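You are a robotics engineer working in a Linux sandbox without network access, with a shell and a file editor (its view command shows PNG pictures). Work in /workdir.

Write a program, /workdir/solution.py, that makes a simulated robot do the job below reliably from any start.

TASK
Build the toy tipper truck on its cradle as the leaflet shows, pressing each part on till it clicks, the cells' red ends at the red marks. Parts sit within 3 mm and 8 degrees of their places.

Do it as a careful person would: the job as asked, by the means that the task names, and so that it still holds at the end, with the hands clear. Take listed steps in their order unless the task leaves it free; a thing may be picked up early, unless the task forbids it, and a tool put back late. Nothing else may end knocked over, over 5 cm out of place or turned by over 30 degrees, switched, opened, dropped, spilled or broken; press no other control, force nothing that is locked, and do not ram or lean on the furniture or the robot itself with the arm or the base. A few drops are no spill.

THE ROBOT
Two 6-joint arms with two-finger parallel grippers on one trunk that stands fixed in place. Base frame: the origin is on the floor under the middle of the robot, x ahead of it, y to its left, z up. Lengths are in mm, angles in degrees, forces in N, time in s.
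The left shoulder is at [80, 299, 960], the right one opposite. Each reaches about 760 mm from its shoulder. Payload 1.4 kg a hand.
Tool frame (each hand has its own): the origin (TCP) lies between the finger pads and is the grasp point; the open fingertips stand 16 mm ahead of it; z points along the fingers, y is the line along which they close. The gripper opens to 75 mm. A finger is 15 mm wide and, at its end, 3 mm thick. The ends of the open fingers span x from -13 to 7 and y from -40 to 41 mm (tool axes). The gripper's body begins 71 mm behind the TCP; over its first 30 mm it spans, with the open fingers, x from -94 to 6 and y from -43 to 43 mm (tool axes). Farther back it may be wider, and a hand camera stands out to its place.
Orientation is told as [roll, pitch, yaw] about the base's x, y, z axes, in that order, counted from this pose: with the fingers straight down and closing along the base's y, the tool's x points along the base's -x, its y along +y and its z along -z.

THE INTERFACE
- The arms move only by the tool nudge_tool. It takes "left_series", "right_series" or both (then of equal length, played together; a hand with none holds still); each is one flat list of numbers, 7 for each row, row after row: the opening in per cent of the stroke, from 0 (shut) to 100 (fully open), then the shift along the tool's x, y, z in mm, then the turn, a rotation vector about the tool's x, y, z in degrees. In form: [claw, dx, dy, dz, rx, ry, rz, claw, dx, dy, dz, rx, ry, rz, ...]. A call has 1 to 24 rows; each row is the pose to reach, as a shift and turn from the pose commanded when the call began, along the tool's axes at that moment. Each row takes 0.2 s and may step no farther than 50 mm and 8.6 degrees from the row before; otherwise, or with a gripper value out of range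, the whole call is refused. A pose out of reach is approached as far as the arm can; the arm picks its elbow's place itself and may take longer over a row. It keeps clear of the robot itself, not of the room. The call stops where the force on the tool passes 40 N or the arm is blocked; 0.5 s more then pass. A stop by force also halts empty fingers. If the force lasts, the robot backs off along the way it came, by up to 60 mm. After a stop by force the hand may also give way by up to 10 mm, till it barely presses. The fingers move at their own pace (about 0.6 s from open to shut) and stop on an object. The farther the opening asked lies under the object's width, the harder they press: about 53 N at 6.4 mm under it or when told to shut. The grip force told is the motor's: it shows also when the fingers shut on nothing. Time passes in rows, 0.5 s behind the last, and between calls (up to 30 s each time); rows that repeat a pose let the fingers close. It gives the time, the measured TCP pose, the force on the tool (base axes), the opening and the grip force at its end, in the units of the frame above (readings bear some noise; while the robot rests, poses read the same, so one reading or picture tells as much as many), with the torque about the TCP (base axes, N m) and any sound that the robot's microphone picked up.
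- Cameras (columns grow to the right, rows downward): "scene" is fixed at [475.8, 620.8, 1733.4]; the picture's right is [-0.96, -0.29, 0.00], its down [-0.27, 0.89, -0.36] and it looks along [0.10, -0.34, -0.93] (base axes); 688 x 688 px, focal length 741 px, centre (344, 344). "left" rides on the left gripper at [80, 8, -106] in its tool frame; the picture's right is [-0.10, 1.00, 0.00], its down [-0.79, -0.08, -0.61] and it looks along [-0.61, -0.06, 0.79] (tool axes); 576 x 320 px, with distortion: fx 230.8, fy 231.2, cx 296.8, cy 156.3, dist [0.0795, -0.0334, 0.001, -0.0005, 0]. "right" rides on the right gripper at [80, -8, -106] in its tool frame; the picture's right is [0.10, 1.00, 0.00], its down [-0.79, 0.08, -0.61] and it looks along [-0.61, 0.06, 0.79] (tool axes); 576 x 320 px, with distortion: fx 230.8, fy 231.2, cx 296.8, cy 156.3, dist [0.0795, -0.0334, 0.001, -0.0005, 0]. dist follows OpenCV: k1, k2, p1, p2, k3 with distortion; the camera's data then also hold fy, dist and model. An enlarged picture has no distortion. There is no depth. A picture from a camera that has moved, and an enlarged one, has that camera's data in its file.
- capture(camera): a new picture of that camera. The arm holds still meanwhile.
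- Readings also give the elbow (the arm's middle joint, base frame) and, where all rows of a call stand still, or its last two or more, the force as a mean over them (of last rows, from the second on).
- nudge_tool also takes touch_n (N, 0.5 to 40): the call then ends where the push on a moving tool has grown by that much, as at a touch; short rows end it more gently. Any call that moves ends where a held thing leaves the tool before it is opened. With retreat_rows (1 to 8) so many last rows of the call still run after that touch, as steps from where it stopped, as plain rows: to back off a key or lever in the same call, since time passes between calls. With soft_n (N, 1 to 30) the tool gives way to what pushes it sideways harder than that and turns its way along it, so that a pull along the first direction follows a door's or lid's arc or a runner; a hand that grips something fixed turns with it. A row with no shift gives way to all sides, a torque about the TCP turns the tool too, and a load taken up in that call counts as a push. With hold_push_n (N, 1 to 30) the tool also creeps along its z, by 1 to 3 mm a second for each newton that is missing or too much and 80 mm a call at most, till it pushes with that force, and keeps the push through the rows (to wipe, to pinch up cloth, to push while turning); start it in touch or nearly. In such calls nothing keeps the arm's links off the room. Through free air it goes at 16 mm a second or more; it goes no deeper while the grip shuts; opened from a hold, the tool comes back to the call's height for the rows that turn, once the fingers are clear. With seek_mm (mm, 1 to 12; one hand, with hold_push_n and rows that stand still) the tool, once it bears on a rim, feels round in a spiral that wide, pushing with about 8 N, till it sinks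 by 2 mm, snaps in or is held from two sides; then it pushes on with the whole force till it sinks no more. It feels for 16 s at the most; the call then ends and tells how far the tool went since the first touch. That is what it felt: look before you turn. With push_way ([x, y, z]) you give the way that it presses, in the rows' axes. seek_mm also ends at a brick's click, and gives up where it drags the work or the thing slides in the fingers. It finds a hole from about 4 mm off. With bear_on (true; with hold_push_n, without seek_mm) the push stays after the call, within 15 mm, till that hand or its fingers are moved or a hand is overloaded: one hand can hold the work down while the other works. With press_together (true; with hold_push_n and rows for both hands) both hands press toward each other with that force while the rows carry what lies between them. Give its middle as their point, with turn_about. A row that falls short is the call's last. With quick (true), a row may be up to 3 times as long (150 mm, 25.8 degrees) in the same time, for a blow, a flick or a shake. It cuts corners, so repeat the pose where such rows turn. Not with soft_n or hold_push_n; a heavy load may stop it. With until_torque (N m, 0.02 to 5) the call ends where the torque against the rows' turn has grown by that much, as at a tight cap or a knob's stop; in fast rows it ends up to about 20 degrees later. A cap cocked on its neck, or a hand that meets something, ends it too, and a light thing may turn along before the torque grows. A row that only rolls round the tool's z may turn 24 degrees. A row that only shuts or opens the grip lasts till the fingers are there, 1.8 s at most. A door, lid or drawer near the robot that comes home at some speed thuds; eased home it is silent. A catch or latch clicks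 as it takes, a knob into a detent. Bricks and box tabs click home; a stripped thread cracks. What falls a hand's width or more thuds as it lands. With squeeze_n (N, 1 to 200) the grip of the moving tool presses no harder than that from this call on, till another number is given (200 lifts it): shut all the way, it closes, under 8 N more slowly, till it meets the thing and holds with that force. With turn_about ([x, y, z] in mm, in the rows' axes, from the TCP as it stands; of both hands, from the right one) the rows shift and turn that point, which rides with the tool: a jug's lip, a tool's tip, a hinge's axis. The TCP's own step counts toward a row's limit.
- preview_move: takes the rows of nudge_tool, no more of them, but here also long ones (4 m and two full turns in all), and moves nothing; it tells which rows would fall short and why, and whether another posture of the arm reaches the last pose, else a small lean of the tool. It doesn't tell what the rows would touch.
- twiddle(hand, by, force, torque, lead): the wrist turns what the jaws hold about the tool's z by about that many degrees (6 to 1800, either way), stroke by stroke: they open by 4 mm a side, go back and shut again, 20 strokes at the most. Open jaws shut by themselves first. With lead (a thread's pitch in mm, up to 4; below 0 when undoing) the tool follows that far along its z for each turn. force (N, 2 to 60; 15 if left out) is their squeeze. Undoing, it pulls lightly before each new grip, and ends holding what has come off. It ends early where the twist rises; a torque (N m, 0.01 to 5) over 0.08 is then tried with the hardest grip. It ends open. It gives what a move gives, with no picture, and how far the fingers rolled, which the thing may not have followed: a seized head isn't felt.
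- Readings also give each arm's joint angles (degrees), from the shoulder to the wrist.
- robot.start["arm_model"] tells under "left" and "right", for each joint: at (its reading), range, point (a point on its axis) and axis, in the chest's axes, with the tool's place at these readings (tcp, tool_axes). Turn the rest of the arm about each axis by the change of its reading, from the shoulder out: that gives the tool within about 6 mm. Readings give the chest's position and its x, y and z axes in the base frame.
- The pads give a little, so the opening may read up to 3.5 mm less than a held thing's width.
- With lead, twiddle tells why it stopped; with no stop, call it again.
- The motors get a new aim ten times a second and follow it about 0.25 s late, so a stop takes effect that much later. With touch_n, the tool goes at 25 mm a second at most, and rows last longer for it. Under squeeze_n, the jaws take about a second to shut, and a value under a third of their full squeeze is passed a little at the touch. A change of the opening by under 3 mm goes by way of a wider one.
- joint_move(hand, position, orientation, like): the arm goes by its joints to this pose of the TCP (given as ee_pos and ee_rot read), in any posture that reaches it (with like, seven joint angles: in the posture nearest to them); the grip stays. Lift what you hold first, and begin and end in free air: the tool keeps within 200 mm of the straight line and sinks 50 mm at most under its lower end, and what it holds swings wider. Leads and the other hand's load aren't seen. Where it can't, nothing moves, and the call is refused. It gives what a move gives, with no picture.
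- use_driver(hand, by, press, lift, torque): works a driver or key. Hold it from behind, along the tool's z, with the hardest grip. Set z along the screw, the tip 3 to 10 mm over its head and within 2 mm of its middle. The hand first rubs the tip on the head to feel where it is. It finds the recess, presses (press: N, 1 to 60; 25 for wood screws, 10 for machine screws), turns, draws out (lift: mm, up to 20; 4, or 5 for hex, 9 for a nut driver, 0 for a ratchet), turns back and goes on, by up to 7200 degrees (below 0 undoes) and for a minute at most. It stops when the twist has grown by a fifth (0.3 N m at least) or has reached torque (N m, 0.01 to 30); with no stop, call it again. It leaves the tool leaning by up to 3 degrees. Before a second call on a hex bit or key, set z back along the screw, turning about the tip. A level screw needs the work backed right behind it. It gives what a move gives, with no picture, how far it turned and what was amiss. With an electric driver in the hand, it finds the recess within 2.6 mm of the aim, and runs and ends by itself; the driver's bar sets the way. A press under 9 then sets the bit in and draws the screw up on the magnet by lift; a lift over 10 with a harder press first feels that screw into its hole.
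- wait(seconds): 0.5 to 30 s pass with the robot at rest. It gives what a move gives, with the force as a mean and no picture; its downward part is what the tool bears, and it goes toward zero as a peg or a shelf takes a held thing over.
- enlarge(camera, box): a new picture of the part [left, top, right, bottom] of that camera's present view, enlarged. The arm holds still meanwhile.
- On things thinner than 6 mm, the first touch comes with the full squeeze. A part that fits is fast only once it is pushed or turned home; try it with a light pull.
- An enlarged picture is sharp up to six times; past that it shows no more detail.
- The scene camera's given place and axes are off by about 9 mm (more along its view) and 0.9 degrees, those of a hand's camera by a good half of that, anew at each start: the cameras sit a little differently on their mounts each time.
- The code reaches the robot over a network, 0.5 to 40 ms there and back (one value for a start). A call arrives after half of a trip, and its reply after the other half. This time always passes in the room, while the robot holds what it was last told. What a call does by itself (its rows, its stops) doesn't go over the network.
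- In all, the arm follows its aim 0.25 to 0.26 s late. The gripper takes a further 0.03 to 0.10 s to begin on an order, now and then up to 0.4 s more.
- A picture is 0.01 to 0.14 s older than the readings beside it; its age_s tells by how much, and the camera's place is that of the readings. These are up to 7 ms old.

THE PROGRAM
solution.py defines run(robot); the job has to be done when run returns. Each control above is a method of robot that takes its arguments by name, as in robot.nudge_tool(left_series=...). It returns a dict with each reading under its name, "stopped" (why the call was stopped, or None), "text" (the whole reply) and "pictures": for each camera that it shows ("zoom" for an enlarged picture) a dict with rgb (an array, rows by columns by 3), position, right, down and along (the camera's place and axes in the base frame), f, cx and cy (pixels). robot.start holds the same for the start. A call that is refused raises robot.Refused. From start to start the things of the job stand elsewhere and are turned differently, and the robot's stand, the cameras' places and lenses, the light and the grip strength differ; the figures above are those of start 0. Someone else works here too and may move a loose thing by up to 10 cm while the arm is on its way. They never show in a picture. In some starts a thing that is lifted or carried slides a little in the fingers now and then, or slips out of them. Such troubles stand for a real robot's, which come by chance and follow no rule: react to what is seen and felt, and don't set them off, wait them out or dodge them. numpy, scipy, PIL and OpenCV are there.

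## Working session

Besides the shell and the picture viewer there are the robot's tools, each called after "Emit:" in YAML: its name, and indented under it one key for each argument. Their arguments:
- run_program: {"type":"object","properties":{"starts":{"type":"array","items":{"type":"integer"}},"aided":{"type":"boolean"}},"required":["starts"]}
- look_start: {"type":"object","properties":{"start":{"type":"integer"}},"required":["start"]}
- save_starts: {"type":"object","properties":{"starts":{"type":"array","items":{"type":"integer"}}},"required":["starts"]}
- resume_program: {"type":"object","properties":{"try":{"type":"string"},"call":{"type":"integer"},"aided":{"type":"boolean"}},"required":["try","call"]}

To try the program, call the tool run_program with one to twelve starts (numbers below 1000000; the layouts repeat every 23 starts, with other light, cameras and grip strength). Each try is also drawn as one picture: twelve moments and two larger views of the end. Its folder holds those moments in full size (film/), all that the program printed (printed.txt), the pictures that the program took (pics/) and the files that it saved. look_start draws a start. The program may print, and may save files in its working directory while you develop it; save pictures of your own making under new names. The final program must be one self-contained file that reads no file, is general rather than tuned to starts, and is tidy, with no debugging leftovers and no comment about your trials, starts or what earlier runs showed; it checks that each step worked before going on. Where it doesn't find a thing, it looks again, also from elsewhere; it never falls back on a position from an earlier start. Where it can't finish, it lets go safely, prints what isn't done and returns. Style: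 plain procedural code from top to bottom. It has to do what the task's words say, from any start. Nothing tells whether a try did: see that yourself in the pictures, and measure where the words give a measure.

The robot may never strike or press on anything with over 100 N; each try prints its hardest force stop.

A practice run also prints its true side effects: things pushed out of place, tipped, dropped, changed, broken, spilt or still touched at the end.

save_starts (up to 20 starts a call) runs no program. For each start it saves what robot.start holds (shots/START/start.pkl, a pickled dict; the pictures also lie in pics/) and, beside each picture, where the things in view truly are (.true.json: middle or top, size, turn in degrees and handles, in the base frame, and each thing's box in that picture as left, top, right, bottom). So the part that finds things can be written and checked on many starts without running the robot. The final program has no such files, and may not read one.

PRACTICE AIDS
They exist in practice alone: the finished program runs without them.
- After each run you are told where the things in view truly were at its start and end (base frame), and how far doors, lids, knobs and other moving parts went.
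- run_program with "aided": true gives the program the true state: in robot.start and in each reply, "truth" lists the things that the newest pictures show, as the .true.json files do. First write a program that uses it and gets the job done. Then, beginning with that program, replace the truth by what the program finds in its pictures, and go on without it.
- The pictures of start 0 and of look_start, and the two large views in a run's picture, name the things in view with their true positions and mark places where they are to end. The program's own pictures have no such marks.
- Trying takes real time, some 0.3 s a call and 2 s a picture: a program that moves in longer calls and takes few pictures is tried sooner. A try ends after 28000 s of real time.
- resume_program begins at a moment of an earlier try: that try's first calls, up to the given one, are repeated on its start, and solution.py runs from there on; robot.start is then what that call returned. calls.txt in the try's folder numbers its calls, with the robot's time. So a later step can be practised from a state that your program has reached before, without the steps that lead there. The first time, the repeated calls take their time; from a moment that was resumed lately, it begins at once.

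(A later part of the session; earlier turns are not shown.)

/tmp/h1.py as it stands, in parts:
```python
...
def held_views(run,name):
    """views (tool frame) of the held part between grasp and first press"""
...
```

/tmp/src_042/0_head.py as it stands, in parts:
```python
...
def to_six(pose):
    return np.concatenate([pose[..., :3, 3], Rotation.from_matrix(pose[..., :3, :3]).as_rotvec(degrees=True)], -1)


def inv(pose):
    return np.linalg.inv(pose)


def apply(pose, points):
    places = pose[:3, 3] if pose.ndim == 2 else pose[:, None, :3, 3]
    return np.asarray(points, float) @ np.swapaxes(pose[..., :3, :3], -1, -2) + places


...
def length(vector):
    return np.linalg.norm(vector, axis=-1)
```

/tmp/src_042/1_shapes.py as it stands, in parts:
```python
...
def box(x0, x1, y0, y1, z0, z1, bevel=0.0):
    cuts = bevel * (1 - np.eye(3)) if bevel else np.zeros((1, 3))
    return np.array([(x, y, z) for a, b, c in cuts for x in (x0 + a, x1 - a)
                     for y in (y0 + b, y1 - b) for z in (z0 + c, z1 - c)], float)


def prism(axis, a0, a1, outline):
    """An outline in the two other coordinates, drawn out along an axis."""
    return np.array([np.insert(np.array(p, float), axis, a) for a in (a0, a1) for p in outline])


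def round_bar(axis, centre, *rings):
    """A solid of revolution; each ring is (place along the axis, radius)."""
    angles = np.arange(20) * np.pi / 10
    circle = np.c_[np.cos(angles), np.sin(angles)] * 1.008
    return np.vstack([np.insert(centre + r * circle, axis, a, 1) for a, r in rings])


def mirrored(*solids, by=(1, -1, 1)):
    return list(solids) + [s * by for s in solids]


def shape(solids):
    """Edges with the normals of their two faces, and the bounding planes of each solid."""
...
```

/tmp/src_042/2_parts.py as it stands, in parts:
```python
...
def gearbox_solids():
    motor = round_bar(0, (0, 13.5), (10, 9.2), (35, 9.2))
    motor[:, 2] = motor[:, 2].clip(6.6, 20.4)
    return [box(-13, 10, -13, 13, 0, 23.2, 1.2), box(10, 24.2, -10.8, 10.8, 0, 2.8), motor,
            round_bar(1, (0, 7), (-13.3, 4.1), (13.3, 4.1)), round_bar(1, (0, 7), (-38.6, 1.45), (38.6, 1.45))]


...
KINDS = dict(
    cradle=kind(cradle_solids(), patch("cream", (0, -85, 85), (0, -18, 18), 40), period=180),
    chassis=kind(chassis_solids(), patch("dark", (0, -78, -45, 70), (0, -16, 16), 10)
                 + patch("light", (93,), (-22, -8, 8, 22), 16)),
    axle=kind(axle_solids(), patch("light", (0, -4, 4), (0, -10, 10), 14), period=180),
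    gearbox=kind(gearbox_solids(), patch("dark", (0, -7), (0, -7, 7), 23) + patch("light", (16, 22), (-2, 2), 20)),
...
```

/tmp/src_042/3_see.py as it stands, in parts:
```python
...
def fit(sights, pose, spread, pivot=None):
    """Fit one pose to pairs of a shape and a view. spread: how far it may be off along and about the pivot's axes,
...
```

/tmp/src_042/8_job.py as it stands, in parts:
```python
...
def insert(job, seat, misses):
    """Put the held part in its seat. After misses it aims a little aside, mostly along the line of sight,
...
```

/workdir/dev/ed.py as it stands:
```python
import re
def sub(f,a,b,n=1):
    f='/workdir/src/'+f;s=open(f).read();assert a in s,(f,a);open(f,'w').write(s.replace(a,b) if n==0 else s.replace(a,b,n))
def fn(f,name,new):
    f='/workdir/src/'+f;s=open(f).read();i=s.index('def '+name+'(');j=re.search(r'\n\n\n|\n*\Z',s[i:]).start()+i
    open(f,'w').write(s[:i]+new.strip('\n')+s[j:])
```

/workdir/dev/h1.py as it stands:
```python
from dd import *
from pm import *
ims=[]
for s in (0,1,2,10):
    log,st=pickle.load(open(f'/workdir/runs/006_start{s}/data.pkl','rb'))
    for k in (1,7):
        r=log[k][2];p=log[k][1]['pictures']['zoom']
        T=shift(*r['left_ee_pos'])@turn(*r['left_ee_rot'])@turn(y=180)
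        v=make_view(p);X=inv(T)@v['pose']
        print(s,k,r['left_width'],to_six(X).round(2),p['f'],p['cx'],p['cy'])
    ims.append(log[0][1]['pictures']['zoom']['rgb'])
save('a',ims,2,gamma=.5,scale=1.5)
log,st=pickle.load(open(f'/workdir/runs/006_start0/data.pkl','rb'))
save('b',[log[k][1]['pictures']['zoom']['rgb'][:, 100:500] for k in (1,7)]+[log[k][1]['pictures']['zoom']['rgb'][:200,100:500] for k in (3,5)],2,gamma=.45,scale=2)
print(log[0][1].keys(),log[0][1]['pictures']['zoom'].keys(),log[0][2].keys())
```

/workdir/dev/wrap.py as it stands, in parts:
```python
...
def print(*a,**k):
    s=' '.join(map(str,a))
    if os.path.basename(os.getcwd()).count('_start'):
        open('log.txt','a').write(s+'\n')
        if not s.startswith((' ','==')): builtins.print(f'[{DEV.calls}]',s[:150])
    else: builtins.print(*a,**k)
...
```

View /workdir/v/a.png

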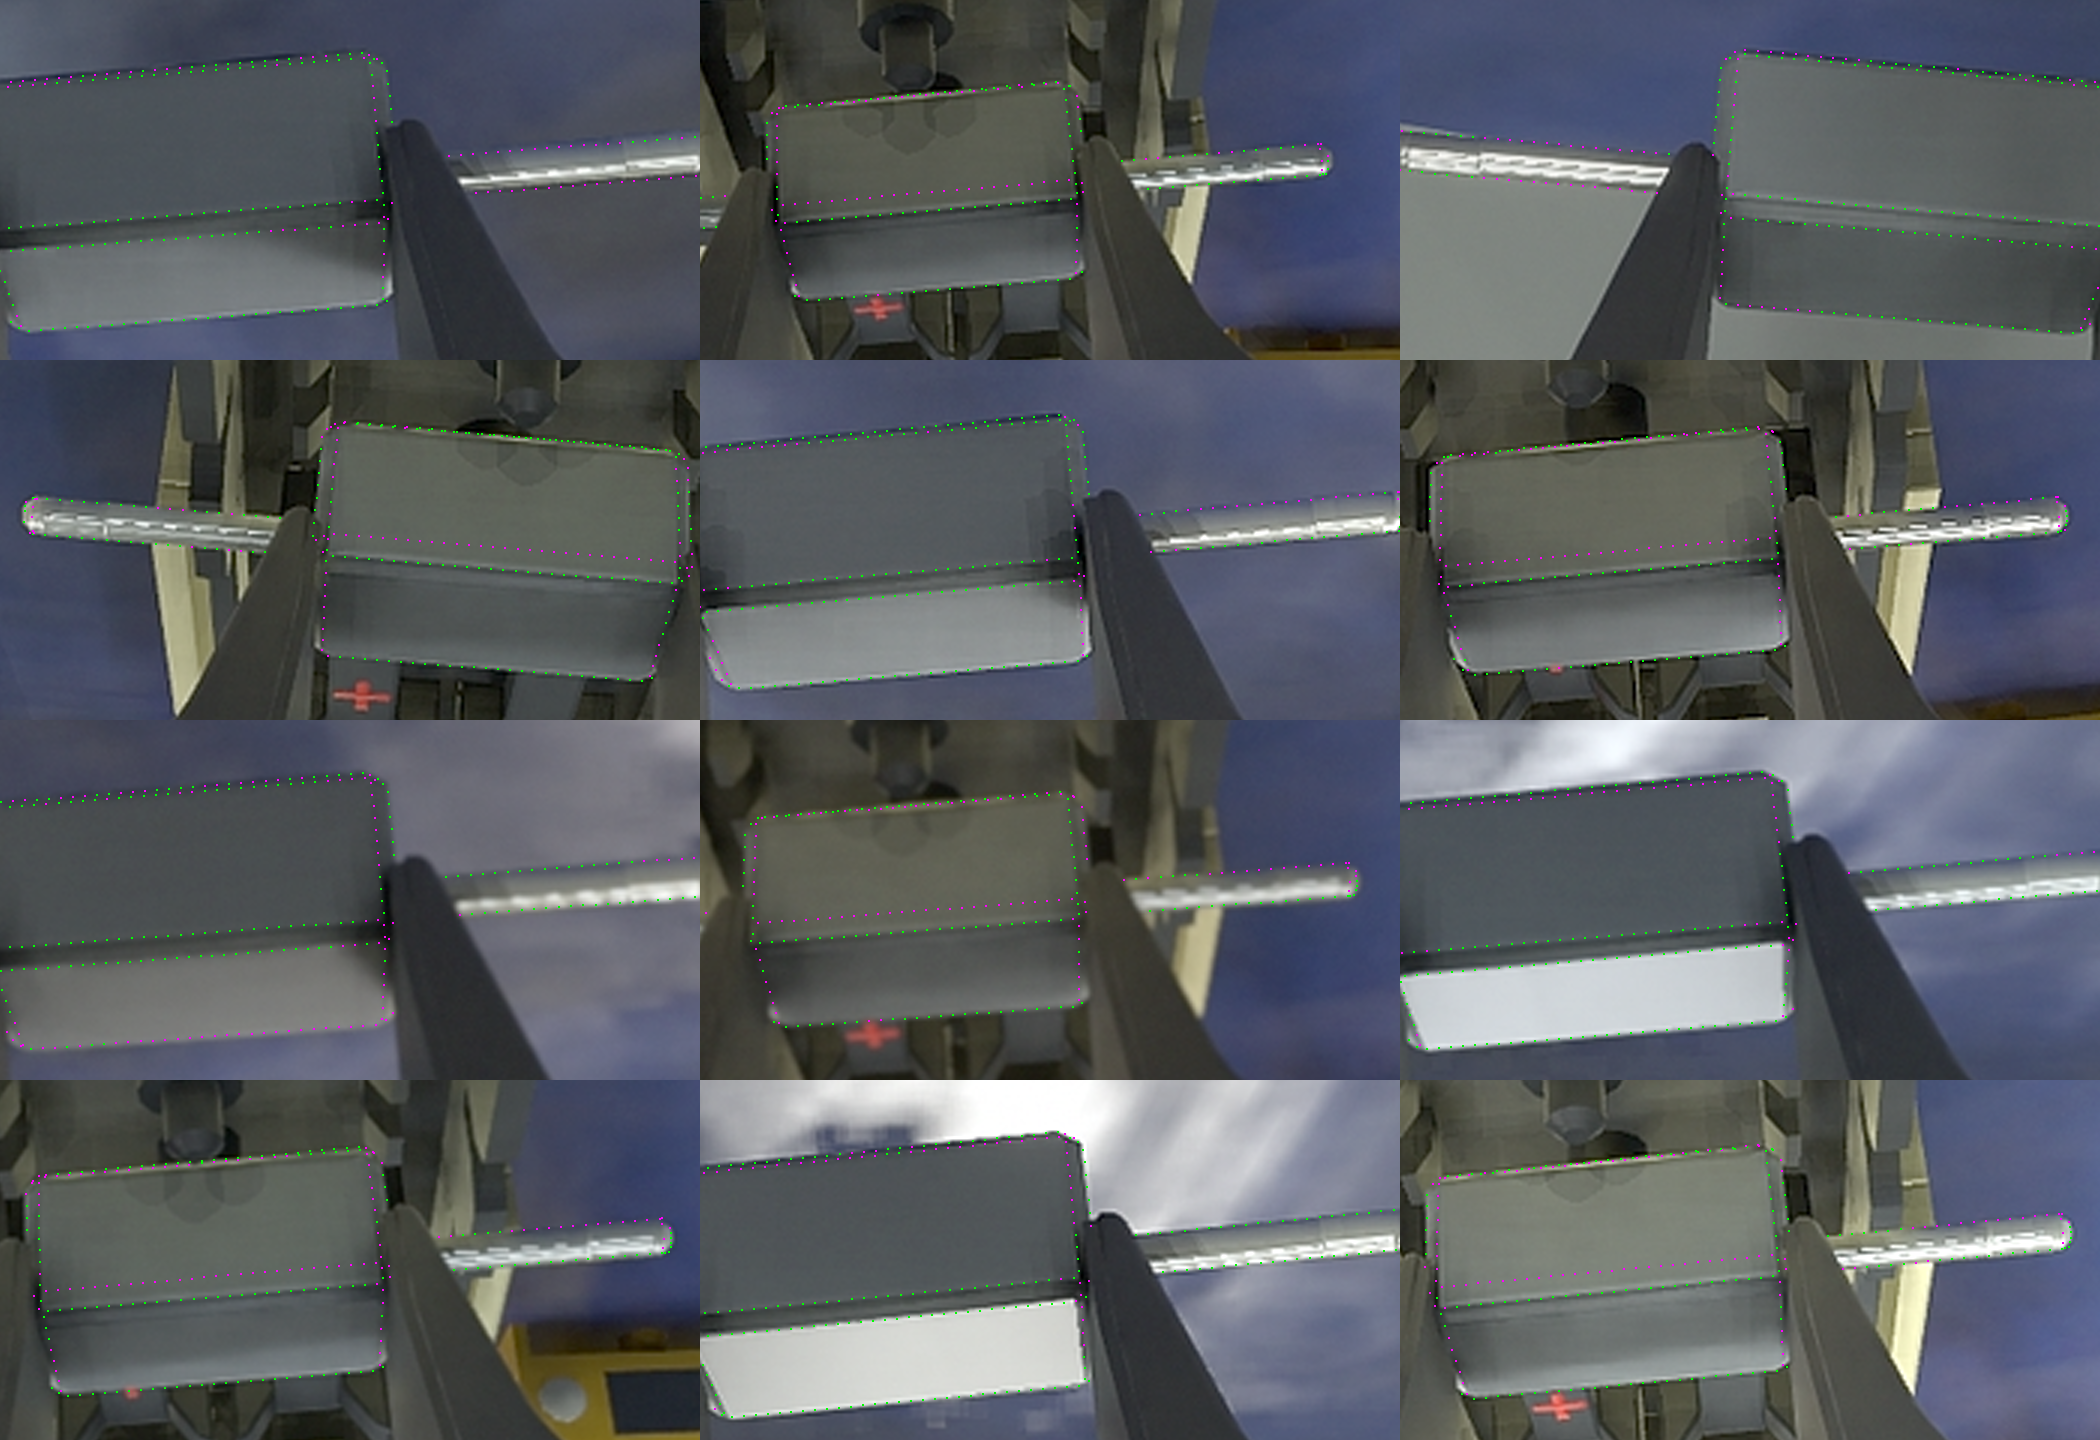

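```bash
cd /workdir; python3 - <<'E'
import sys;sys.path.insert(0,'/workdir/dev')
from ed import *
fn('2_parts.py','axle_solids','''def rod_solids():
    """Its tips tell best how far off it is, so they count several times."""
    return [round_bar(1, (0, 7), (-38.7, 1.45), (38.7, 1.45))] + 3 * mirrored(round_bar(1, (0, 7), (38.6, 1.45), (38.7, 1.45)))


def axle_solids():
    return [box(-7.9, 7.9, -15, 15, 0, 14, 1.2)] + rod_solids()
''')
fn('2_parts.py','gearbox_solids','''def gearbox_solids():
    """The housing, a foot, the motor with its cap, boss, shaft and two contacts, and the rod."""
    arc = np.radians(np.r_[-49.5:50:16.5, 130.5:230:16.5])
    motor = [prism(0, x0, x1, 10 * np.c_[np.cos(arc), np.sin(arc)] + [0, 11.3]) for x0, x1 in ((10, 28.2), (28.2, 34.1))]
    ends = [round_bar(0, (0, 11.1), (x0, r), (x1, r)) for x0, x1, r in ((34.1, 35.7, 4.5), (35.7, 35.8, 1.9))]
    return ([box(-13, 10, -13, 13, 0, 23.2, 1.2), box(10, 23.4, -11.5, 11.5, 0, 3.3), *motor, *ends]
            + mirrored(box(34.1, 34.2, 5.1, 8.6, 6.9, 15.3)) + rod_solids())
''')
E
cat > /tmp/h6.py <<'E'
exec(open('/tmp/h1.py').read())
for name in sys.argv[1].split(','):
 form=KINDS[name].form
 for run in ['043_start22','043_start19','043_start37','043_start17','041_start12','041_start13','041_start15','041_start14']:
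  try: H=held_views(run,name)
  except Exception as e: continue
  for g,ih,vs,tries in H:
    if g[4]!='None' or not vs: continue
    s=''
    a=10 if name=='beacon' else 1.5
    for c,v in vs[:1]+vs[2:5]:
        k,m,r=(fit([(form,v)],ih,sp,pads) for sp in ((0.6,0.4,0.6,0.5,0.8,0.5),(4,0.8,4,a,0.8,a),(4,0.8,4,a,9,a)))
        def d(r):
            c=KINDS[name].middle;x=apply(inv(ih)@r.pose,c)-c;return f'{x[0]:4.1f} {x[1 if name=="wheel" else 2]:4.1f}'
        s+=f' | {k.share:.2f} {m.share-k.share:+.2f} {d(m)} {r.share-k.share:+.2f} {d(r)} {length(to_six(inv(ih)@r.pose)[3:]):2.0f}'
    print(name[:4],run[1:3]+run[-2:],f'{g[2]:4.0f}{g[3]:3.0f}',len(tries),s,flush=True)
E
(python3 /tmp/h6.py axle,gearbox,cell,cover > /tmp/a.txt & python3 /tmp/h6.py cab,bed,beacon,chassis >/tmp/b.txt; wait); cat /tmp/a.txt /tmp/b.txt
```

```text
axle 4322   -0 28 6  | 0.52 +0.07  3.9 -1.7 +0.10  4.4 -2.2  8 | 0.44 +0.06  3.7 -1.6 +0.08  4.6 -2.3  8 | 0.48 +0.02  0.7 -0.0 +0.03  1.0 -0.2  1 | 0.50 +0.02  0.6  0.0 +0.02  0.7 -0.1  1
axle 4319   -0 28 1  | 0.56 +0.02  0.0 -0.0 +0.02 -0.0 -0.0  1 | 0.51 +0.01 -0.8  0.3 +0.05 -3.5  1.7  2 | 0.48 +0.02 -2.9  1.4 +0.06 -0.1 -0.3  8
axle 4337  180 28 1  | 0.52 +0.01 -0.1  0.8 +0.03 -0.4  0.6  1 | 0.53 +0.01 -0.1  0.7 +0.10 -0.1  0.7  8 | 0.48 +0.02  0.0  0.8 +0.13 -0.0  0.8  8 | 0.49 -0.00  0.2  0.9 +0.12  0.1  0.8  8
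axle 4317   -0 28 1  | 0.55 +0.02 -2.2  1.3 +0.05  0.6 -0.4  8 | 0.38 +0.02 -0.4  0.1 +0.16 -0.1 -0.1  7 | 0.36 +0.03 -3.5  1.9 +0.15 -0.4  0.1  7
axle 4112   -0 28 1  | 0.58 +0.00 -1.9  1.0 +0.01 -1.9  0.9  1 | 0.46 +0.02 -0.6  0.3 +0.08 -0.1 -0.1  8 | 0.45 +0.02 -3.7  1.9 +0.09 -0.0 -0.2  8 | 0.44 +0.03 -0.8  0.4 +0.11 -0.1 -0.1  8
axle 4113   -0 28 1  | 0.62 +0.01  0.0  0.0 +0.01  0.0  0.0  1 | 0.52 +0.00 -0.1  0.0 +0.08  0.1 -0.2  8 | 0.51 +0.02 -0.3  0.2 +0.07 -0.0 -0.1  8 | 0.50 +0.00 -0.2  0.2 +0.07 -0.0 -0.1  8
axle 4115   -0 28 1  | 0.57 +0.01 -0.1  0.2 +0.06  0.1 -0.0  8 | 0.44 +0.01 -3.7  2.4 +0.11 -0.1  0.1  8 | 0.46 +0.01 -0.1  0.1 +0.10 -0.1  0.0  8
gear 4322  180 48 6  | 0.37 +0.31 -6.6 -0.8 +0.32 -6.6 -0.8  3 | 0.31 +0.27 -5.9 -0.6 +0.29 -5.8 -0.6  3 | 0.30 +0.24 -6.7 -0.8 +0.25 -6.4 -0.7  2 | 0.30 +0.23 -6.0 -0.6 +0.22 -5.7 -0.6  2
gear 4319  180 48 1  | 0.67 +0.01  0.8 -0.1 +0.01  0.8 -0.1  1 | 0.57 +0.03  0.9 -0.0 +0.05  0.9 -0.0  1 | 0.52 +0.01  1.1  0.0 +0.01  1.0  0.0  1 | 0.53 +0.02  0.9 -0.0 +0.02  0.9 -0.0  1
gear 4337  180 40 1  | 0.70 +0.00  0.1  0.2 +0.01  0.1  0.2  1 | 0.60 +0.01  0.4  0.4 +0.01  0.4  0.4  0 | 0.57 +0.01  0.5  0.4 +0.01  0.5  0.4  0 | 0.59 +0.01  0.3  0.3 +0.01  0.3  0.3  0
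gear 4317  180 48 1  | 0.60 +0.01  0.2  0.7 +0.01  0.2  0.7  1 | 0.49 +0.03  0.9  0.9 +0.03  1.0  0.9  1 | 0.45 +0.02  0.9  0.8 +0.02  0.9  0.8  1 | 0.47 +0.02  0.6  0.8 +0.02  0.6  0.8  1
gear 4112  180 48 1  | 0.69 +0.01  0.2  0.1 +0.01  0.2  0.1  1 | 0.52 +0.01  0.6  0.0 +0.01  0.6  0.0  0 | 0.46 +0.00  0.4  0.0 +0.01  0.3 -0.0  0 | 0.50 +0.00  0.5  0.0 +0.00  0.5  0.0  0
gear 4113  180 48 1  | 0.69 +0.01  0.3  0.2 +0.01  0.3  0.2  1 | 0.56 +0.01  0.6  0.1 +0.01  0.6  0.1  1 | 0.52 +0.02  0.6  0.1 +0.02  0.5  0.1  1
gear 4115  180 48 1  | 0.68 +0.01  0.8  0.8 +0.02  0.9  0.8  0 | 0.55 +0.01  0.8  0.8 +0.01  0.8  0.8  1 | 0.54 +0.02  1.1  0.9 +0.02  1.1  0.9  1 | 0.53 +0.02  0.9 -1.2 +0.03  0.7 -1.2  2
cell 4322  180 36 1  | 0.75 -0.00 -0.7  0.5 +0.01 -0.5  0.5  1 | 0.65 +0.00 -0.6  0.5 +0.02 -0.4  0.6  0 | 0.64 +0.02 -0.5  0.6 +0.02 -0.3  0.6  0
cell 4322   -0 44 1  | 0.82 +0.03 -0.1  0.9 +0.04 -0.1  0.9  0 | 0.74 +0.02  0.1  0.8 +0.02 -0.1  0.9  0 | 0.74 +0.04  0.1  0.8 +0.04  0.0  0.9  0 | 0.77 +0.02  0.2  0.8 +0.02  0.1  0.8  0
cell 4319  180 36 1  | 0.75 -0.00 -0.3  0.2 -0.00 -0.4  0.2  0 | 0.64 +0.02  0.3  0.5 +0.02  0.3  0.5  0 | 0.62 +0.02  0.3  0.5 +0.02  0.4  0.5  0 | 0.61 -0.00 -0.4  0.2 -0.00 -0.3  0.2  0
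cell 4319   -0 44 1  | 0.79 +0.03 -0.1  1.3 +0.03 -0.1  1.3  0 | 0.61 +0.06 -0.2  1.3 +0.03  1.0  1.1  1 | 0.61 +0.06  0.2  1.3 +0.02  0.6  1.2  0
cell 4337  180 24 1  | 0.74 +0.01  0.5  0.6 +0.01  0.4  0.6  0 | 0.62 +0.06  1.2  1.1 +0.07  1.2  1.1  0 | 0.61 +0.07  1.1  0.9 +0.07  1.1  0.9  0
cell 4337   -0 24 1  | 0.67 +0.02  1.2 -0.5 +0.10 -0.7  0.8  1 | 0.58 -0.01  0.4  0.1 +0.06 -0.8  0.8  1 | 0.59 +0.01  1.1 -0.3 -0.02  1.2 -0.5  0 | 0.66 +0.01  0.1  0.0 +0.01  0.3 -0.0  0
cell 4317  180 28 1  | 0.76 +0.00  0.3  0.2 +0.00  0.3  0.2  0 | 0.58 +0.06  1.2  0.6 +0.09  1.8  0.8  1 | 0.61 +0.09  1.3  0.6 +0.11  1.7  0.8  1 | 0.63 +0.03  0.7  0.4 +0.04  1.2  0.6  1
cell 4317   -0 36 1  | 0.68 +0.06 -1.3  0.8 +0.06 -1.6  1.0  0 | 0.45 +0.03 -1.1  0.8 +0.05 -1.7  1.0  1 | 0.48 +0.02  0.1  0.4 +0.03  1.0  0.1  1
cell 4112  180 36 1  | 0.72 +0.01  0.2  0.4 +0.01  0.4  0.5  0 | 0.60 +0.00 -0.0  0.3 +0.02  0.4  0.5  0 | 0.63 +0.01  0.3  0.4 +0.03  0.8  0.5  1 | 0.62 +0.02  0.4  0.4 +0.04  1.0  0.6  1
cell 4112   -0 44 1  | 0.81 +0.00 -0.2  0.3 +0.01 -0.3  0.3  0 | 0.67 +0.02 -0.3  0.3 +0.03 -0.5  0.3  0 | 0.72 +0.00 -0.2  0.2 +0.02 -0.4  0.3  0
cell 4113  180 28 1  | 0.80 +0.00  0.2  0.1 +0.00  0.2  0.1  0 | 0.72 +0.02  0.7  0.4 +0.02  0.8  0.5  0 | 0.75 +0.02  0.8  0.4 +0.02  0.9  0.5  0 | 0.70 +0.01  0.3  0.2 +0.01  0.3  0.2  0
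cell 4113  180-12 1  | 0.76 +0.01  0.2 -0.3 +0.06  0.4  0.2  1 | 0.63 +0.02  0.4  0.5 +0.09  0.6  0.6  2 | 0.62 +0.01  0.3  0.3 +0.05  0.6  0.5  2
cell 4115  180 32 1  | 0.75 +0.00  0.1  0.0 +0.00  0.1  0.0  0 | 0.64 +0.04  1.2  0.5 +0.05  1.3  0.6  0 | 0.62 +0.01  0.4  0.1 +0.02  0.8  0.3  0 | 0.65 +0.02  0.5  0.1 +0.02  0.7  0.2  0
cell 4115   -0 40 1  | 0.68 +0.03  0.9  0.9 +0.07 -0.9  1.5  1 | 0.54 +0.06 -0.4  1.3 +0.09 -1.4  1.6  1 | 0.55 +0.05 -0.3  1.3 +0.07 -0.8  1.5  1 | 0.61 +0.04  0.4  1.1 +0.04  0.1  1.2  1
cove 4322  180 46 0  | 0.19 +0.24 -3.0 11.9 +0.18  0.3  9.6  4 | 0.14 +0.03 -0.8 -5.5 +0.05  0.7  4.8 17
cove 4322   -0 46 1  | 0.74 +0.00  0.8 -0.2 +0.01  0.8 -0.2  1 | 0.58 +0.02  1.2 -0.1 +0.02  1.2 -0.1  0 | 0.61 +0.00  1.0 -0.1 +0.01  1.0 -0.1  0 | 0.64 +0.00  1.1 -0.1 +0.00  1.2 -0.2  0
cove 4319   -0 46 1  | 0.69 +0.02 -0.5  0.5 +0.02 -0.5  0.5  1 | 0.61 +0.02 -0.4  0.4 +0.02 -0.4  0.4  1 | 0.63 +0.00 -0.5  0.5 +0.00 -0.3  0.4  0
cove 4337  180 54 1  | 0.69 +0.00 -0.8 -0.1 +0.00 -0.8 -0.1  1 | 0.60 +0.00 -1.0 -0.0 +0.00 -1.0 -0.0  1 | 0.61 +0.00 -0.9 -0.1 +0.01 -0.9 -0.1  1 | 0.64 -0.01 -0.7 -0.0 -0.01 -0.7 -0.0  1
cove 4317   -0 42 1  | 0.67 +0.01 -0.2  0.1 +0.00 -0.2  0.1  0 | 0.63 +0.00  0.1 -0.0 +0.00  0.1 -0.0  0 | 0.60 +0.00  0.2 -0.1 +0.00  0.2 -0.1  0 | 0.64 +0.00 -0.1  0.0 +0.00 -0.2  0.0  0
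cove 4112   -0 50 2  | 0.74 +0.00 -0.1  0.2 +0.00 -0.1  0.2  0 | 0.50 -0.00  0.0  0.1 +0.00 -0.0 -2.8  6 | 0.48 -0.00  0.1  0.2 +0.00  0.1  0.2  0 | 0.57 +0.00  0.0  0.1 +0.00  0.0  0.1  0
cove 4113   -0 38 7  | 0.51 +0.02  0.9 -0.1 +0.02  0.9 -0.1  1 | 0.46 +0.02  0.8 -0.0 +0.02  0.9 -0.0  1 | 0.44 +0.04  0.9 -0.1 +0.04  1.0 -0.1  1 | 0.43 +0.02  0.9 -0.0 +0.02  0.5 -0.1  1
cove 4113   -0 38 4  | 0.49 +0.02 -0.0  0.0 +0.02 -0.0  0.0  1 | 0.45 +0.01  0.1  0.0 +0.01  0.1  0.0  1 | 0.47 +0.02  0.0  0.1 +0.02  0.2  0.0  1
cove 4115  180 46 1  | 0.74 +0.01 -0.8  0.1 +0.01 -0.8  0.1  1 | 0.59 +0.00 -0.9  0.1 +0.02 -0.9  0.1  1 | 0.58 +0.01 -1.0  0.1 +0.02 -0.9  0.1  1
cab 4322  180 52 1  | 0.78 +0.02 -0.7 -0.2 +0.02 -0.7 -0.3  1 | 0.77 +0.02 -0.8 -0.1 +0.03 -0.7 -0.3  1 | 0.76 +0.01 -0.7 -0.1 +0.03 -0.7 -0.4  1 | 0.75 +0.01 -0.7 -0.2 +0.02 -0.6 -0.4  1
cab 4319  180 42 1  | 0.79 +0.00 -0.5 -0.2 +0.00 -0.5 -0.2  0 | 0.49 +0.25 -0.1 -4.5 +0.28 -0.0 -4.5  3 | 0.34 +0.26  0.3 -3.6 +0.42 -0.1 -4.5  3
cab 4337  180 34 1  | 0.79 +0.01 -0.3  0.0 +0.01 -0.4  0.0  0 | 0.80 +0.01 -0.3  0.0 +0.01 -0.3  0.0  0 | 0.76 +0.01 -0.2  0.1 +0.01 -0.2  0.1  0
cab 4317  180 50 1  | 0.78 +0.01 -0.7  0.3 +0.01 -0.8  0.1  1 | 0.72 +0.02 -0.9  0.3 +0.02 -0.8  0.2  0 | 0.73 +0.01 -0.7  0.3 -0.00 -0.7 -0.2  2
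cab 4112  180 42 1  | 0.74 +0.01  0.3  0.0 +0.01  0.3  0.0  0 | 0.75 +0.00  0.3 -0.0 +0.00  0.3 -0.0  0 | 0.72 -0.00  0.3 -0.0 -0.02  0.3  0.3  1
cab 4115  180 46 1  | 0.75 -0.00 -1.3  0.3 +0.00 -1.3  0.3  1 | 0.71 +0.02 -1.3  0.2 +0.02 -1.3  0.2  0 | 0.69 +0.02 -1.3  0.2 +0.02 -1.3  0.2  0 | 0.68 -0.00 -1.3  0.2 -0.00 -1.3  0.2  0
bed 4322  180 54 0  | 0.71 +0.02 -0.5  0.1 +0.02 -0.5  0.0  0 | 0.05 +0.07 -0.6  5.4 +0.06 -0.4  1.0  6
bed 4322  180 50 1  | 0.71 +0.05  0.6 -0.4 +0.01  0.5 -1.3  1 | 0.38 +0.04  0.4 -0.0 +0.04  0.4  0.1  0 | 0.40 +0.06 -12.8  0.6 +0.05 -12.8 -0.3  1
bed 4319  180 54 1  | 0.17 +0.45  0.3  0.0 +0.52  0.7 -2.9  6 | 0.13 +0.28 -10.4  2.0 +0.35 -10.1 -0.4  6 | 0.16 +0.08 -5.4  1.1 +0.12 -3.8 -4.2  7 | 0.18 +0.02 -3.5 -0.2 +0.06 -5.5 -0.4  5
bed 4337  180 34 1  | 0.57 +0.00 -0.2  0.1 +0.00 -0.2  0.1  0 | 0.51 -0.01  0.2  0.2 -0.01  0.2  0.2  0 | 0.52 -0.03  0.2  0.2 -0.03  0.2  0.2  0
bed 4317  180 50 1  | 0.69 +0.04 -0.0  0.0 +0.03 -0.0 -0.1  1 | 0.37 +0.01 -3.3  0.3 +0.01 -3.4  0.7  1 | 0.26 +0.15  4.7 -0.7 +0.15 -12.2 10.4  9
bed 4112  180 54 1  | 0.69 +0.02 -0.1  0.3 +0.03 -0.1  0.6  1 | 0.40 +0.02  0.3  0.1 +0.04  0.3  0.6  1 | 0.37 -0.02 -5.2  0.9 -0.01  2.8 -6.2  6 | 0.34 +0.01 -0.3  0.2 +0.20 -4.5 -7.9  4
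bed 4115  180 54 1  | 0.59 +0.15 -8.0  1.6 +0.10 -8.0  1.2  2 | 0.34 +0.18 -4.1  1.9 +0.20 -4.4  0.8  1 | 0.27 +0.02  1.3  0.8 +0.04  1.4 -1.6  3 | 0.26 +0.03 -3.7  1.9 +0.03 -6.3 -2.6  5
bed 4115  180 54 1  | 0.37 +0.05 -9.3  1.3 +0.01 -0.9  0.4  1 | 0.32 +0.04 -6.0  0.6 +0.02 -6.0  0.4  2 | 0.18 +0.19 -4.9 -4.7 +0.15 -1.6 -1.3  4 | 0.16 +0.28 -3.2 -5.1 +0.41 -1.7  1.7  7
bed 4115  180 54 1  | 0.41 +0.02 10.5 -1.8 -0.03 -3.2  0.3  1 | 0.38 +0.11 -9.0  1.4 +0.06 -8.9  0.5  1 | 0.34 +0.22 -10.4  1.5 +0.20 -10.3  1.1  1 | 0.32 +0.02 -4.3  0.7 +0.05 -0.1  2.6  2
beac 4322  -30 52 1  | 0.87 -0.09  0.7  0.2 +0.04  0.5  0.1  2 | 0.86 +0.07  0.9  0.1 +0.10  0.7  0.1  1 | 0.83 +0.08  0.9  0.2 +0.09  0.7  0.2  1
beac 4319   -0 52 1  | 0.77 +0.01 -0.0  0.5 +0.01 -0.2  0.7  1 | 0.72 +0.04  0.3  0.5 +0.20  0.1  0.4  1 | 0.68 +0.03  0.2  0.5 +0.20  0.2  0.4  1
beac 4337  -15 52 1  | 0.80 +0.00  0.0  0.4 +0.15 -0.2  0.4  2 | 0.65 +0.06  0.2  0.4 +0.04  0.2  0.4  1 | 0.67 +0.02  0.0  0.4 +0.06 -0.2  0.4  1 | 0.71 -0.00 -0.2  0.4 +0.02 -0.3  0.4  1
beac 4317   -0 44 1  | 0.80 +0.01 -0.3  0.4 +0.05 -0.4  0.5  2 | 0.65 +0.03  0.9  0.1 +0.12  0.9 -0.1  3 | 0.57 +0.13  1.4 -0.0 +0.19  1.2 -0.1  2
beac 4112   -0 44 1  | 0.82 +0.00  0.2  0.4 +0.03  0.2  0.6  1 | 0.73 +0.07  1.0  0.2 +0.08  0.9  0.2  1 | 0.74 +0.03  1.0  0.2 +0.06  0.8  0.2  1 | 0.78 +0.03  0.9  0.2 +0.04  0.8  0.2  1
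chas 4322  180 38 1  | 0.46 +0.00 -0.1  0.1 -0.00 -0.1  0.1  0 | 0.43 +0.00 -0.4  0.0 +0.00 -0.3  0.0  0 | 0.44 +0.00 -0.3  0.0 +0.00 -0.3  0.0  0 | 0.46 +0.00 -0.2  0.0 +0.00 -0.2  0.0  0
chas 4319  180 38 1  | 0.44 +0.01 -0.4  0.0 +0.01 -0.4  0.0  0 | 0.42 +0.00 -0.4 -0.2 +0.00 -0.4 -0.0  0 | 0.42 +0.00 -0.4  0.1 +0.00 -0.4  0.1  0
chas 4337  180 26 1  | 0.45 +0.00 -0.4  0.1 +0.00 -0.4  0.0  1 | 0.48 +0.00 -0.4  0.1 +0.00 -0.4  0.1  1 | 0.48 +0.00 -0.4  0.0 +0.00 -0.4  0.0  1
chas 4317  180 30 1  | 0.37 -0.00 -0.3  0.7 -0.00 -0.3  0.7  0 | 0.36 -0.00 -0.1  0.6 -0.00 -0.1  0.5  0 | 0.36 +0.01 -0.3  0.6 -0.00 -0.1  0.3  0 | 0.36 +0.01 -0.1  0.6 +0.01 -0.2  0.6  0
chas 4112  180 38 2  | 0.47 +0.00 -0.0  0.2 +0.00 -0.0  0.2  0 | 0.41 -0.00  0.3  0.2 -0.00  0.3  0.2  0 | 0.43 +0.00  0.3  0.1 +0.00  0.1  0.3  0 | 0.42 +0.00  0.3  0.2 +0.00  0.3  0.2  0
chas 4113  180 30 1  | 0.48 -0.00 -0.3  0.4 -0.00 -0.3  0.4  0 | 0.45 -0.00 -0.2  0.4 -0.00 -0.2  0.4  0 | 0.45 -0.00 -0.2  0.4 +0.00 -0.2  0.4  0 | 0.47 -0.00 -0.2  0.4 -0.00 -0.2  0.4  0
chas 4115  180 34 1  | 0.45 +0.00 -0.8  0.2 +0.00 -0.8  0.2  0 | 0.44 -0.00 -0.5  0.2 -0.00 -0.4  0.1  0 | 0.45 +0.00 -0.4  0.4 +0.00 -0.4  0.4  0 | 0.44 +0.00 -0.4  0.2 +0.00 -0.5  0.3  0
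```

```bash
cd /workdir; cat > /tmp/h7.py <<'E'
exec(open('/tmp/h1.py').read())
RUNS=['043_start22','043_start19','043_start37','043_start17','041_start12','041_start13','041_start15','041_start14']
H=[(run,)+h for run in RUNS for h in held_views(run,'axle')]
def body(kind,w=14.85,a=7.9,h=7,b=1.2):
    if kind=='bevel':
        o=[(sx*x,7+sz*z) for sx in(1,-1) for sz in(1,-1) for x,z in((a,h-b),(a-b,h))]
    elif kind=='round':
        o=[(sx*(a-b+b*np.cos(t)),7+sz*(h-b+b*np.sin(t))) for sx in(1,-1) for sz in(1,-1) for t in np.radians([11.25,33.75,56.25,78.75])]
    elif kind=='sharp':
        o=[(sx*(a-.3*b),7+sz*(h-.3*b)) for sx in(1,-1) for sz in(1,-1)]
    return shape([prism(1,-w,w,o)]+rod_solids())
for kind,kw in eval(sys.argv[1]):
  form=body(kind,**kw);print(kind,kw)
  for run,g,ih,vs,tries in H:
    s=''
    for c,v in vs[:1]+vs[2:5]:
        k,m,r=(fit([(form,v)],ih,sp,pads) for sp in ((0.6,0.4,0.6,0.5,0.8,0.5),(4,0.8,4,1.5,0.8,1.5),(4,0.8,4,1.5,9,1.5)))
        def d(r):
            c=np.array([0,0,7.]);x=apply(inv(ih)@r.pose,c)-c;return f'{x[0]*(-1 if g[2]>90 else 1):4.1f} {x[2]:4.1f}'
        s+=f' | {k.share:.2f} {m.share-k.share:+.2f} {d(m)} {r.share-k.share:+.2f} {d(r)} {length(to_six(inv(ih)@r.pose)[3:]):2.0f}'
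    print(run[1:3]+run[-2:],s,flush=True)
E
(python3 /tmp/h7.py "[('bevel',{}),('round',dict(b=1.8))]" > /tmp/a.txt & python3 /tmp/h7.py "[('sharp',dict(b=1.8))]" >/tmp/b.txt; wait); cat /tmp/a.txt /tmp/b.txt
```

```text
Traceback (most recent call last):
  File "/tmp/h7.py", line 3, in <module>
    H=[(run,)+h for run in RUNS for h in held_views(run,'axle')]
                                         ~~~~~~~~~~^^^^^^^^^^^^
  File "<string>", line 5, in held_views
  File "<string>", line 5, in load2
FileNotFoundError: [Errno 2] No such file or directory: '/workdir/runs/041_start14/ck_ready.pkl'
Traceback (most recent call last):
  File "/tmp/h7.py", line 3, in <module>
    H=[(run,)+h for run in RUNS for h in held_views(run,'axle')]
                                         ~~~~~~~~~~^^^^^^^^^^^^
  File "<string>", line 5, in held_views
  File "<string>", line 5, in load2
FileNotFoundError: [Errno 2] No such file or directory: '/workdir/runs/041_start14/ck_ready.pkl'
```

```bash
cd /workdir; sed -i "s/,'041_start14'\]/]/" /tmp/h7.py
(python3 /tmp/h7.py "[('bevel',{}),('round',dict(b=1.8))]" > /tmp/a.txt & python3 /tmp/h7.py "[('sharp',dict(b=1.8))]" >/tmp/b.txt; wait); cat /tmp/a.txt /tmp/b.txt
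```

```text
bevel {}
4322  | 0.54 +0.07  3.9 -1.7 +0.07  3.9 -1.7  1 | 0.47 +0.04  3.6 -1.6 +0.07  4.7 -2.3  8 | 0.50 +0.01  0.6  0.0 +0.03  0.2  0.2  1 | 0.54 +0.01  0.0  0.3 +0.03  3.9 -2.0  8
4319  | 0.54 +0.03 -0.1  0.1 +0.04 -0.2  0.1  1 | 0.49 +0.06 -3.6  1.8 +0.06 -1.0  0.3  1 | 0.49 +0.01 -0.5  0.2 +0.06 -2.9  1.4  2
4337  | 0.53 +0.02  0.3  0.7 +0.01  0.3  0.6  1 | 0.51 +0.03  0.0  0.7 +0.12  0.1  0.7  8 | 0.51 +0.01 -0.2  0.9 +0.12 -0.0  0.8  8 | 0.50 -0.01 -0.3  0.9 +0.12 -0.2  0.8  8
4317  | 0.61 +0.00 -0.4  0.3 +0.01 -0.2  0.1  1 | 0.35 +0.05 -1.0  0.4 +0.19 -0.0 -0.1  7 | 0.34 +0.04 -2.3  1.3 +0.16 -0.5  0.1  7
4112  | 0.58 +0.01 -1.3  0.7 +0.01 -1.1  0.6  1 | 0.45 +0.04 -2.5  1.2 +0.09 -0.2 -0.1  8 | 0.44 +0.06 -3.8  1.9 +0.10 -0.1 -0.1  8 | 0.44 +0.02 -1.0  0.5 +0.14 -0.3 -0.0  8
4113  | 0.62 +0.02 -0.1  0.1 +0.01 -0.1  0.1  1 | 0.52 -0.00 -0.2  0.1 +0.08  0.0 -0.1  8 | 0.51 -0.01 -0.4  0.3 +0.08 -0.1 -0.1  8 | 0.49 +0.00 -0.3  0.2 +0.08 -0.1 -0.0  8
4115  | 0.59 +0.01 -0.1  0.3 +0.07  0.2 -0.1  8 | 0.41 +0.02 -0.5  0.4 +0.16 -0.4  0.3  8 | 0.49 +0.00 -0.1  0.1 +0.09 -0.1  0.1  8
round {'b': 1.8}
4322  | 0.48 +0.07  4.6 -1.8 +0.21  4.4 -2.1  6 | 0.46 +0.10  3.6 -1.7 +0.16  4.1 -1.9  5 | 0.49 +0.05  0.3  0.2 +0.11  4.1 -2.0  7 | 0.50 +0.01  0.4  0.1 +0.13  3.9 -1.9  7
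4319  | 0.51 +0.06  0.1  0.1 +0.06 -0.1 -0.2  5 | 0.50 +0.03 -1.0  0.3 +0.13 -0.9  0.2  6 | 0.49 +0.01 -0.3 -0.1 +0.15 -0.2 -0.2  8
4337  | 0.48 +0.01  0.6  0.7 +0.03  0.5  0.4  6 | 0.56 +0.04  0.0  0.7 +0.10  0.2  0.7  8 | 0.54 +0.04 -0.2  0.8 +0.13  0.0  0.8  8 | 0.55 +0.02 -0.3  0.8 +0.11 -0.1  0.8  8
4317  | 0.53 +0.01 -0.3  0.1 +0.14  0.5 -0.3  6 | 0.44 +0.01 -0.4  0.1 +0.16 -0.1 -0.0  8 | 0.44 +0.04 -1.9  0.9 +0.15 -0.3  0.0  8
4112  | 0.54 +0.01 -0.3  0.1 +0.16  0.3 -0.2  4 | 0.52 +0.08 -0.9  0.4 +0.15 -0.6  0.2  4 | 0.45 +0.04 -0.4  0.1 +0.19 -0.2 -0.0  7 | 0.47 +0.05 -0.9  0.3 +0.18 -0.7  0.2  6
4113  | 0.59 +0.02 -0.2  0.1 +0.10  0.2 -0.1  4 | 0.59 -0.02 -0.2  0.1 +0.14  0.0 -0.1  7 | 0.58 -0.00 -0.4  0.2 +0.11 -0.2  0.0  7 | 0.53 -0.02 -0.4  0.2 +0.15 -0.1  0.0  7
4115  | 0.58 +0.02 -0.2  0.3 +0.12  0.1  0.1  7 | 0.46 +0.00 -0.2  0.1 +0.13  0.5 -0.3 10 | 0.55 +0.01 -0.1  0.1 +0.09 -0.1  0.1  9
sharp {'b': 1.8}
4322  | 0.48 +0.02  3.9 -1.9 +0.16  4.0 -1.8  4 | 0.40 +0.12  3.8 -1.8 +0.26  3.9 -1.8  4 | 0.43 +0.03  4.0 -2.0 +0.17  3.5 -1.6  4 | 0.42 +0.04  3.5 -1.8 +0.20  0.7 -0.1  4
4319  | 0.46 +0.01 -0.1  0.2 +0.14 -0.0 -0.1  4 | 0.45 +0.04 -1.0  0.1 +0.19 -0.9  0.3  3 | 0.46 +0.02 -0.5 -0.1 +0.12 -0.5  0.0  3
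4337  | 0.42 +0.05  1.0  0.8 +0.15  3.3 -0.9  5 | 0.49 +0.03 -0.1  0.7 +0.14 -0.1  0.9  4 | 0.46 +0.05 -0.3  0.8 +0.17 -0.3  1.0  4 | 0.49 +0.04 -0.6  1.0 +0.15 -0.6  1.1  4
4317  | 0.51 +0.01  0.1 -0.2 +0.11 -0.0  0.0  4 | 0.47 +0.01 -0.4 -0.0 +0.06 -0.3  0.1  3 | 0.47 +0.04 -0.6  0.1 +0.09 -0.6  0.2  3
4112  | 0.47 +0.01 -1.3  0.6 +0.23 -0.7  0.4  4 | 0.48 +0.04 -0.8  0.3 +0.19 -0.8  0.3  4 | 0.41 +0.02 -0.5  0.0 +0.16 -0.5  0.2  4 | 0.46 +0.04 -0.8  0.2 +0.14 -0.8  0.3  4
4113  | 0.50 +0.03 -0.3  0.2 +0.22 -0.0  0.1  4 | 0.56 -0.03 -0.2 -0.0 +0.10 -0.2  0.1  4 | 0.54 +0.01 -0.4  0.1 +0.13 -0.4  0.2  4 | 0.54 -0.00 -0.4  0.1 +0.11 -0.4  0.2  4
4115  | 0.54 +0.01 -0.2  0.2 +0.15 -0.2  0.3  4 | 0.41 +0.00  0.1 -0.2 +0.12 -2.3  1.5  4 | 0.50 -0.04 -0.2  0.1 +0.11 -0.2  0.1  3
```

```bash
cd /workdir; sed -i 's/{length(to_six(inv(ih)@r.pose)\[3:\]):2.0f}/{to_six(inv(ih)@r.pose)[4]*(-1 if g[2]>90 else 1):3.0f}/' /tmp/h7.py
(python3 /tmp/h7.py "[('round',dict(b=1.2)),('round',dict(b=0.7))]" > /tmp/a.txt & python3 /tmp/h7.py "[('round',dict(b=1.2,a=8,w=14.95)),('round',dict(b=1.5,a=8,w=14.95))]" >/tmp/b.txt; wait); cat /tmp/a.txt /tmp/b.txt
```

```text
round {'b': 1.2}
4322  | 0.41 +0.24  4.4 -2.0 +0.24  4.5 -2.1  -1 | 0.39 +0.24  3.9 -1.8 +0.24  3.9 -1.8  -0 | 0.47 +0.13  3.8 -1.8 +0.15  4.2 -2.0  -2 | 0.46 +0.15  3.8 -1.8 +0.16  3.9 -1.9  -2
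4319  | 0.56 +0.01 -0.1 -0.1 +0.03 -0.0 -0.1  -1 | 0.64 +0.02 -0.8  0.2 +0.01 -0.7  0.1  -1 | 0.58 +0.03 -0.4 -0.1 +0.07 -0.2 -0.2  -3
4337  | 0.50 +0.00  0.6  0.5 -0.00  0.6  0.5  -0 | 0.62 +0.03  0.2  0.8 +0.05  0.3  0.7  -2 | 0.60 +0.03 -0.0  0.9 +0.03  0.1  0.8  -3 | 0.60 +0.01 -0.1  0.9 +0.03 -0.0  0.8  -2
4317  | 0.63 +0.01  0.4 -0.2 +0.03  0.5 -0.3  -1 | 0.57 +0.00 -0.2  0.1 +0.05  0.0 -0.1  -3 | 0.54 +0.02 -0.4  0.2 +0.06 -0.2  0.0  -3
4112  | 0.66 +0.02  0.3 -0.2 +0.02  0.4 -0.2  -0 | 0.61 +0.06 -0.6  0.2 +0.06 -0.6  0.2  -1 | 0.59 +0.02 -0.4  0.1 +0.08 -0.2  0.0  -3 | 0.60 +0.05 -0.8  0.3 +0.05 -0.4  0.1  -2
4113  | 0.66 +0.02  0.3 -0.1 +0.01  0.3 -0.1   1 | 0.70 -0.00 -0.0  0.0 +0.02  0.1 -0.0  -2 | 0.67 +0.02 -0.3  0.2 +0.03 -0.2  0.1  -2 | 0.64 +0.01 -0.2  0.1 +0.04 -0.1  0.0  -2
4115  | 0.68 -0.00  0.2  0.1 -0.00  0.2  0.0  -1 | 0.54 +0.00  0.4 -0.1 +0.06  0.7 -0.3  -4 | 0.60 +0.01 -0.1  0.1 +0.05  0.1  0.0  -3
round {'b': 0.7}
4322  | 0.35 +0.25  4.7 -2.2 +0.28  4.5 -2.1   2 | 0.35 +0.23  4.7 -2.3 +0.26  4.2 -1.9   2 | 0.41 +0.20  4.3 -2.1 +0.20  4.4 -2.1   1 | 0.40 +0.22  4.0 -1.9 +0.22  3.9 -1.9   1
4319  | 0.55 +0.02  0.2 -0.3 +0.03  0.1 -0.2   2 | 0.65 -0.00 -0.5 -0.0 +0.02 -0.6  0.1   2 | 0.64 +0.01 -0.1 -0.2 +0.01 -0.1 -0.2   0
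4337  | 0.49 -0.01  0.5  0.3 +0.05  1.6  0.4   6 | 0.61 +0.01  0.5  0.6 +0.04  0.3  0.7   1 | 0.61 -0.00  0.2  0.8 +0.02  0.1  0.8   1 | 0.59 +0.02  0.1  0.8 +0.03 -0.0  0.8   2
4317  | 0.59 +0.04  0.8 -0.4 +0.06  0.7 -0.4   2 | 0.58 +0.01  0.1 -0.1 +0.01 -0.1  0.0   1 | 0.57 +0.02 -0.1  0.0 +0.02 -0.2  0.1   1
4112  | 0.59 +0.02  0.8 -0.4 +0.08  0.3 -0.1   2 | 0.60 +0.00 -0.4  0.1 +0.06 -0.6  0.2   2 | 0.62 +0.00 -0.1 -0.0 +0.00 -0.1 -0.0   0 | 0.63 +0.00 -0.2  0.1 +0.03 -0.4  0.1   1
4113  | 0.58 +0.02  1.1 -0.6 +0.11  0.4 -0.1   3 | 0.68 -0.00  0.2 -0.1 +0.02  0.1 -0.0   1 | 0.66 +0.01 -0.0 -0.0 +0.04 -0.2  0.1   2 | 0.64 +0.00  0.1 -0.0 +0.02 -0.1  0.1   2
4115  | 0.61 +0.01  0.5 -0.2 +0.02  0.2  0.1   3 | 0.55 +0.02  0.7 -0.3 +0.01  0.7 -0.3   0 | 0.64 -0.02  0.1 -0.0 -0.00  0.1  0.0   0
round {'b': 1.2, 'a': 8, 'w': 14.95}
4322  | 0.40 +0.25  4.6 -2.1 +0.26  4.6 -2.1  -0 | 0.39 +0.23  3.9 -1.8 +0.23  3.9 -1.8   1 | 0.45 +0.17  4.3 -2.0 +0.20  4.4 -2.1  -2 | 0.44 +0.19  3.9 -1.8 +0.19  4.0 -1.9  -1
4319  | 0.58 +0.03  0.1 -0.2 +0.03  0.1 -0.2  -0 | 0.65 -0.00 -0.7  0.1 +0.01 -0.6  0.1  -0 | 0.60 +0.03 -0.3 -0.1 +0.06 -0.1 -0.2  -2
4337  | 0.48 -0.00  1.4  0.0 +0.02  1.8  0.2   4 | 0.61 +0.03  0.3  0.7 +0.04  0.4  0.6  -1 | 0.61 +0.01  0.1  0.8 +0.03  0.1  0.8  -2 | 0.60 +0.02 -0.0  0.8 +0.02  0.1  0.8  -1
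4317  | 0.63 +0.02  0.7 -0.4 +0.04  0.8 -0.4  -1 | 0.59 +0.01 -0.1  0.0 +0.02  0.0 -0.1  -1 | 0.57 +0.02 -0.3  0.1 +0.02 -0.2  0.0  -2
4112  | 0.67 +0.01  0.6 -0.3 +0.01  0.6 -0.3   0 | 0.62 +0.05 -0.5  0.2 +0.05 -0.5  0.2   0 | 0.63 +0.01 -0.3  0.1 +0.04 -0.2 -0.0  -2 | 0.63 +0.01 -0.4  0.2 +0.03 -0.3  0.1  -1
4113  | 0.64 +0.02  0.9 -0.4 +0.03  0.4 -0.2   1 | 0.71 -0.01  0.2 -0.1 +0.01  0.2 -0.1  -1 | 0.68 +0.00 -0.1  0.1 +0.02 -0.0  0.0  -1 | 0.66 +0.00 -0.1  0.1 +0.03  0.0 -0.0  -1
4115  | 0.65 +0.01  0.3 -0.0 +0.01  0.4 -0.1  -0 | 0.57 +0.02  0.6 -0.3 +0.05  0.7 -0.4  -3 | 0.63 +0.01  0.0  0.0 +0.01  0.2 -0.1  -2
round {'b': 1.5, 'a': 8, 'w': 14.95}
4322  | 0.43 +0.20  4.4 -2.0 +0.24  4.6 -2.1  -2 | 0.41 +0.22  3.7 -1.7 +0.23  3.9 -1.8  -1 | 0.49 +0.08  4.1 -2.0 +0.13  4.2 -2.0  -4 | 0.49 +0.08  3.7 -1.8 +0.14  4.0 -1.9  -3
4319  | 0.53 +0.03 -0.1 -0.1 +0.07  0.1 -0.2  -2 | 0.60 +0.02 -0.8  0.2 +0.06 -0.5  0.0  -3 | 0.55 +0.03 -0.3 -0.1 +0.10 -0.1 -0.2  -4
4337  | 0.49 -0.00  0.7  0.5 +0.00  1.1  0.1  -2 | 0.60 +0.02  0.2  0.7 +0.06  0.3  0.7  -4 | 0.58 +0.02 -0.0  0.8 +0.05  0.2  0.7  -4 | 0.59 +0.01 -0.1  0.8 +0.04  0.1  0.8  -4
4317  | 0.60 +0.01  0.4 -0.2 +0.08  0.7 -0.4  -3 | 0.53 +0.01 -0.3  0.1 +0.09  0.0 -0.1  -4 | 0.51 +0.02 -0.4  0.1 +0.10 -0.2  0.0  -4
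4112  | 0.63 +0.03  0.3 -0.2 +0.05  0.6 -0.3  -2 | 0.59 +0.05 -0.6  0.2 +0.09 -0.6  0.2  -2 | 0.56 +0.02 -0.3  0.1 +0.11 -0.2 -0.0  -4 | 0.58 +0.04 -0.8  0.3 +0.08 -0.3  0.1  -3
4113  | 0.66 +0.01  0.3 -0.1 +0.02  0.4 -0.2  -1 | 0.66 +0.01 -0.0 -0.0 +0.07  0.2 -0.1  -3 | 0.64 +0.03 -0.2  0.1 +0.07 -0.0 -0.0  -3 | 0.61 +0.00 -0.2  0.1 +0.08 -0.0  0.0  -3
4115  | 0.64 -0.01  0.1  0.1 +0.03  0.3 -0.1  -3 | 0.53 +0.01  0.5 -0.2 +0.11  0.7 -0.3  -5 | 0.59 +0.01 -0.0  0.0 +0.07  0.2 -0.1  -5
```

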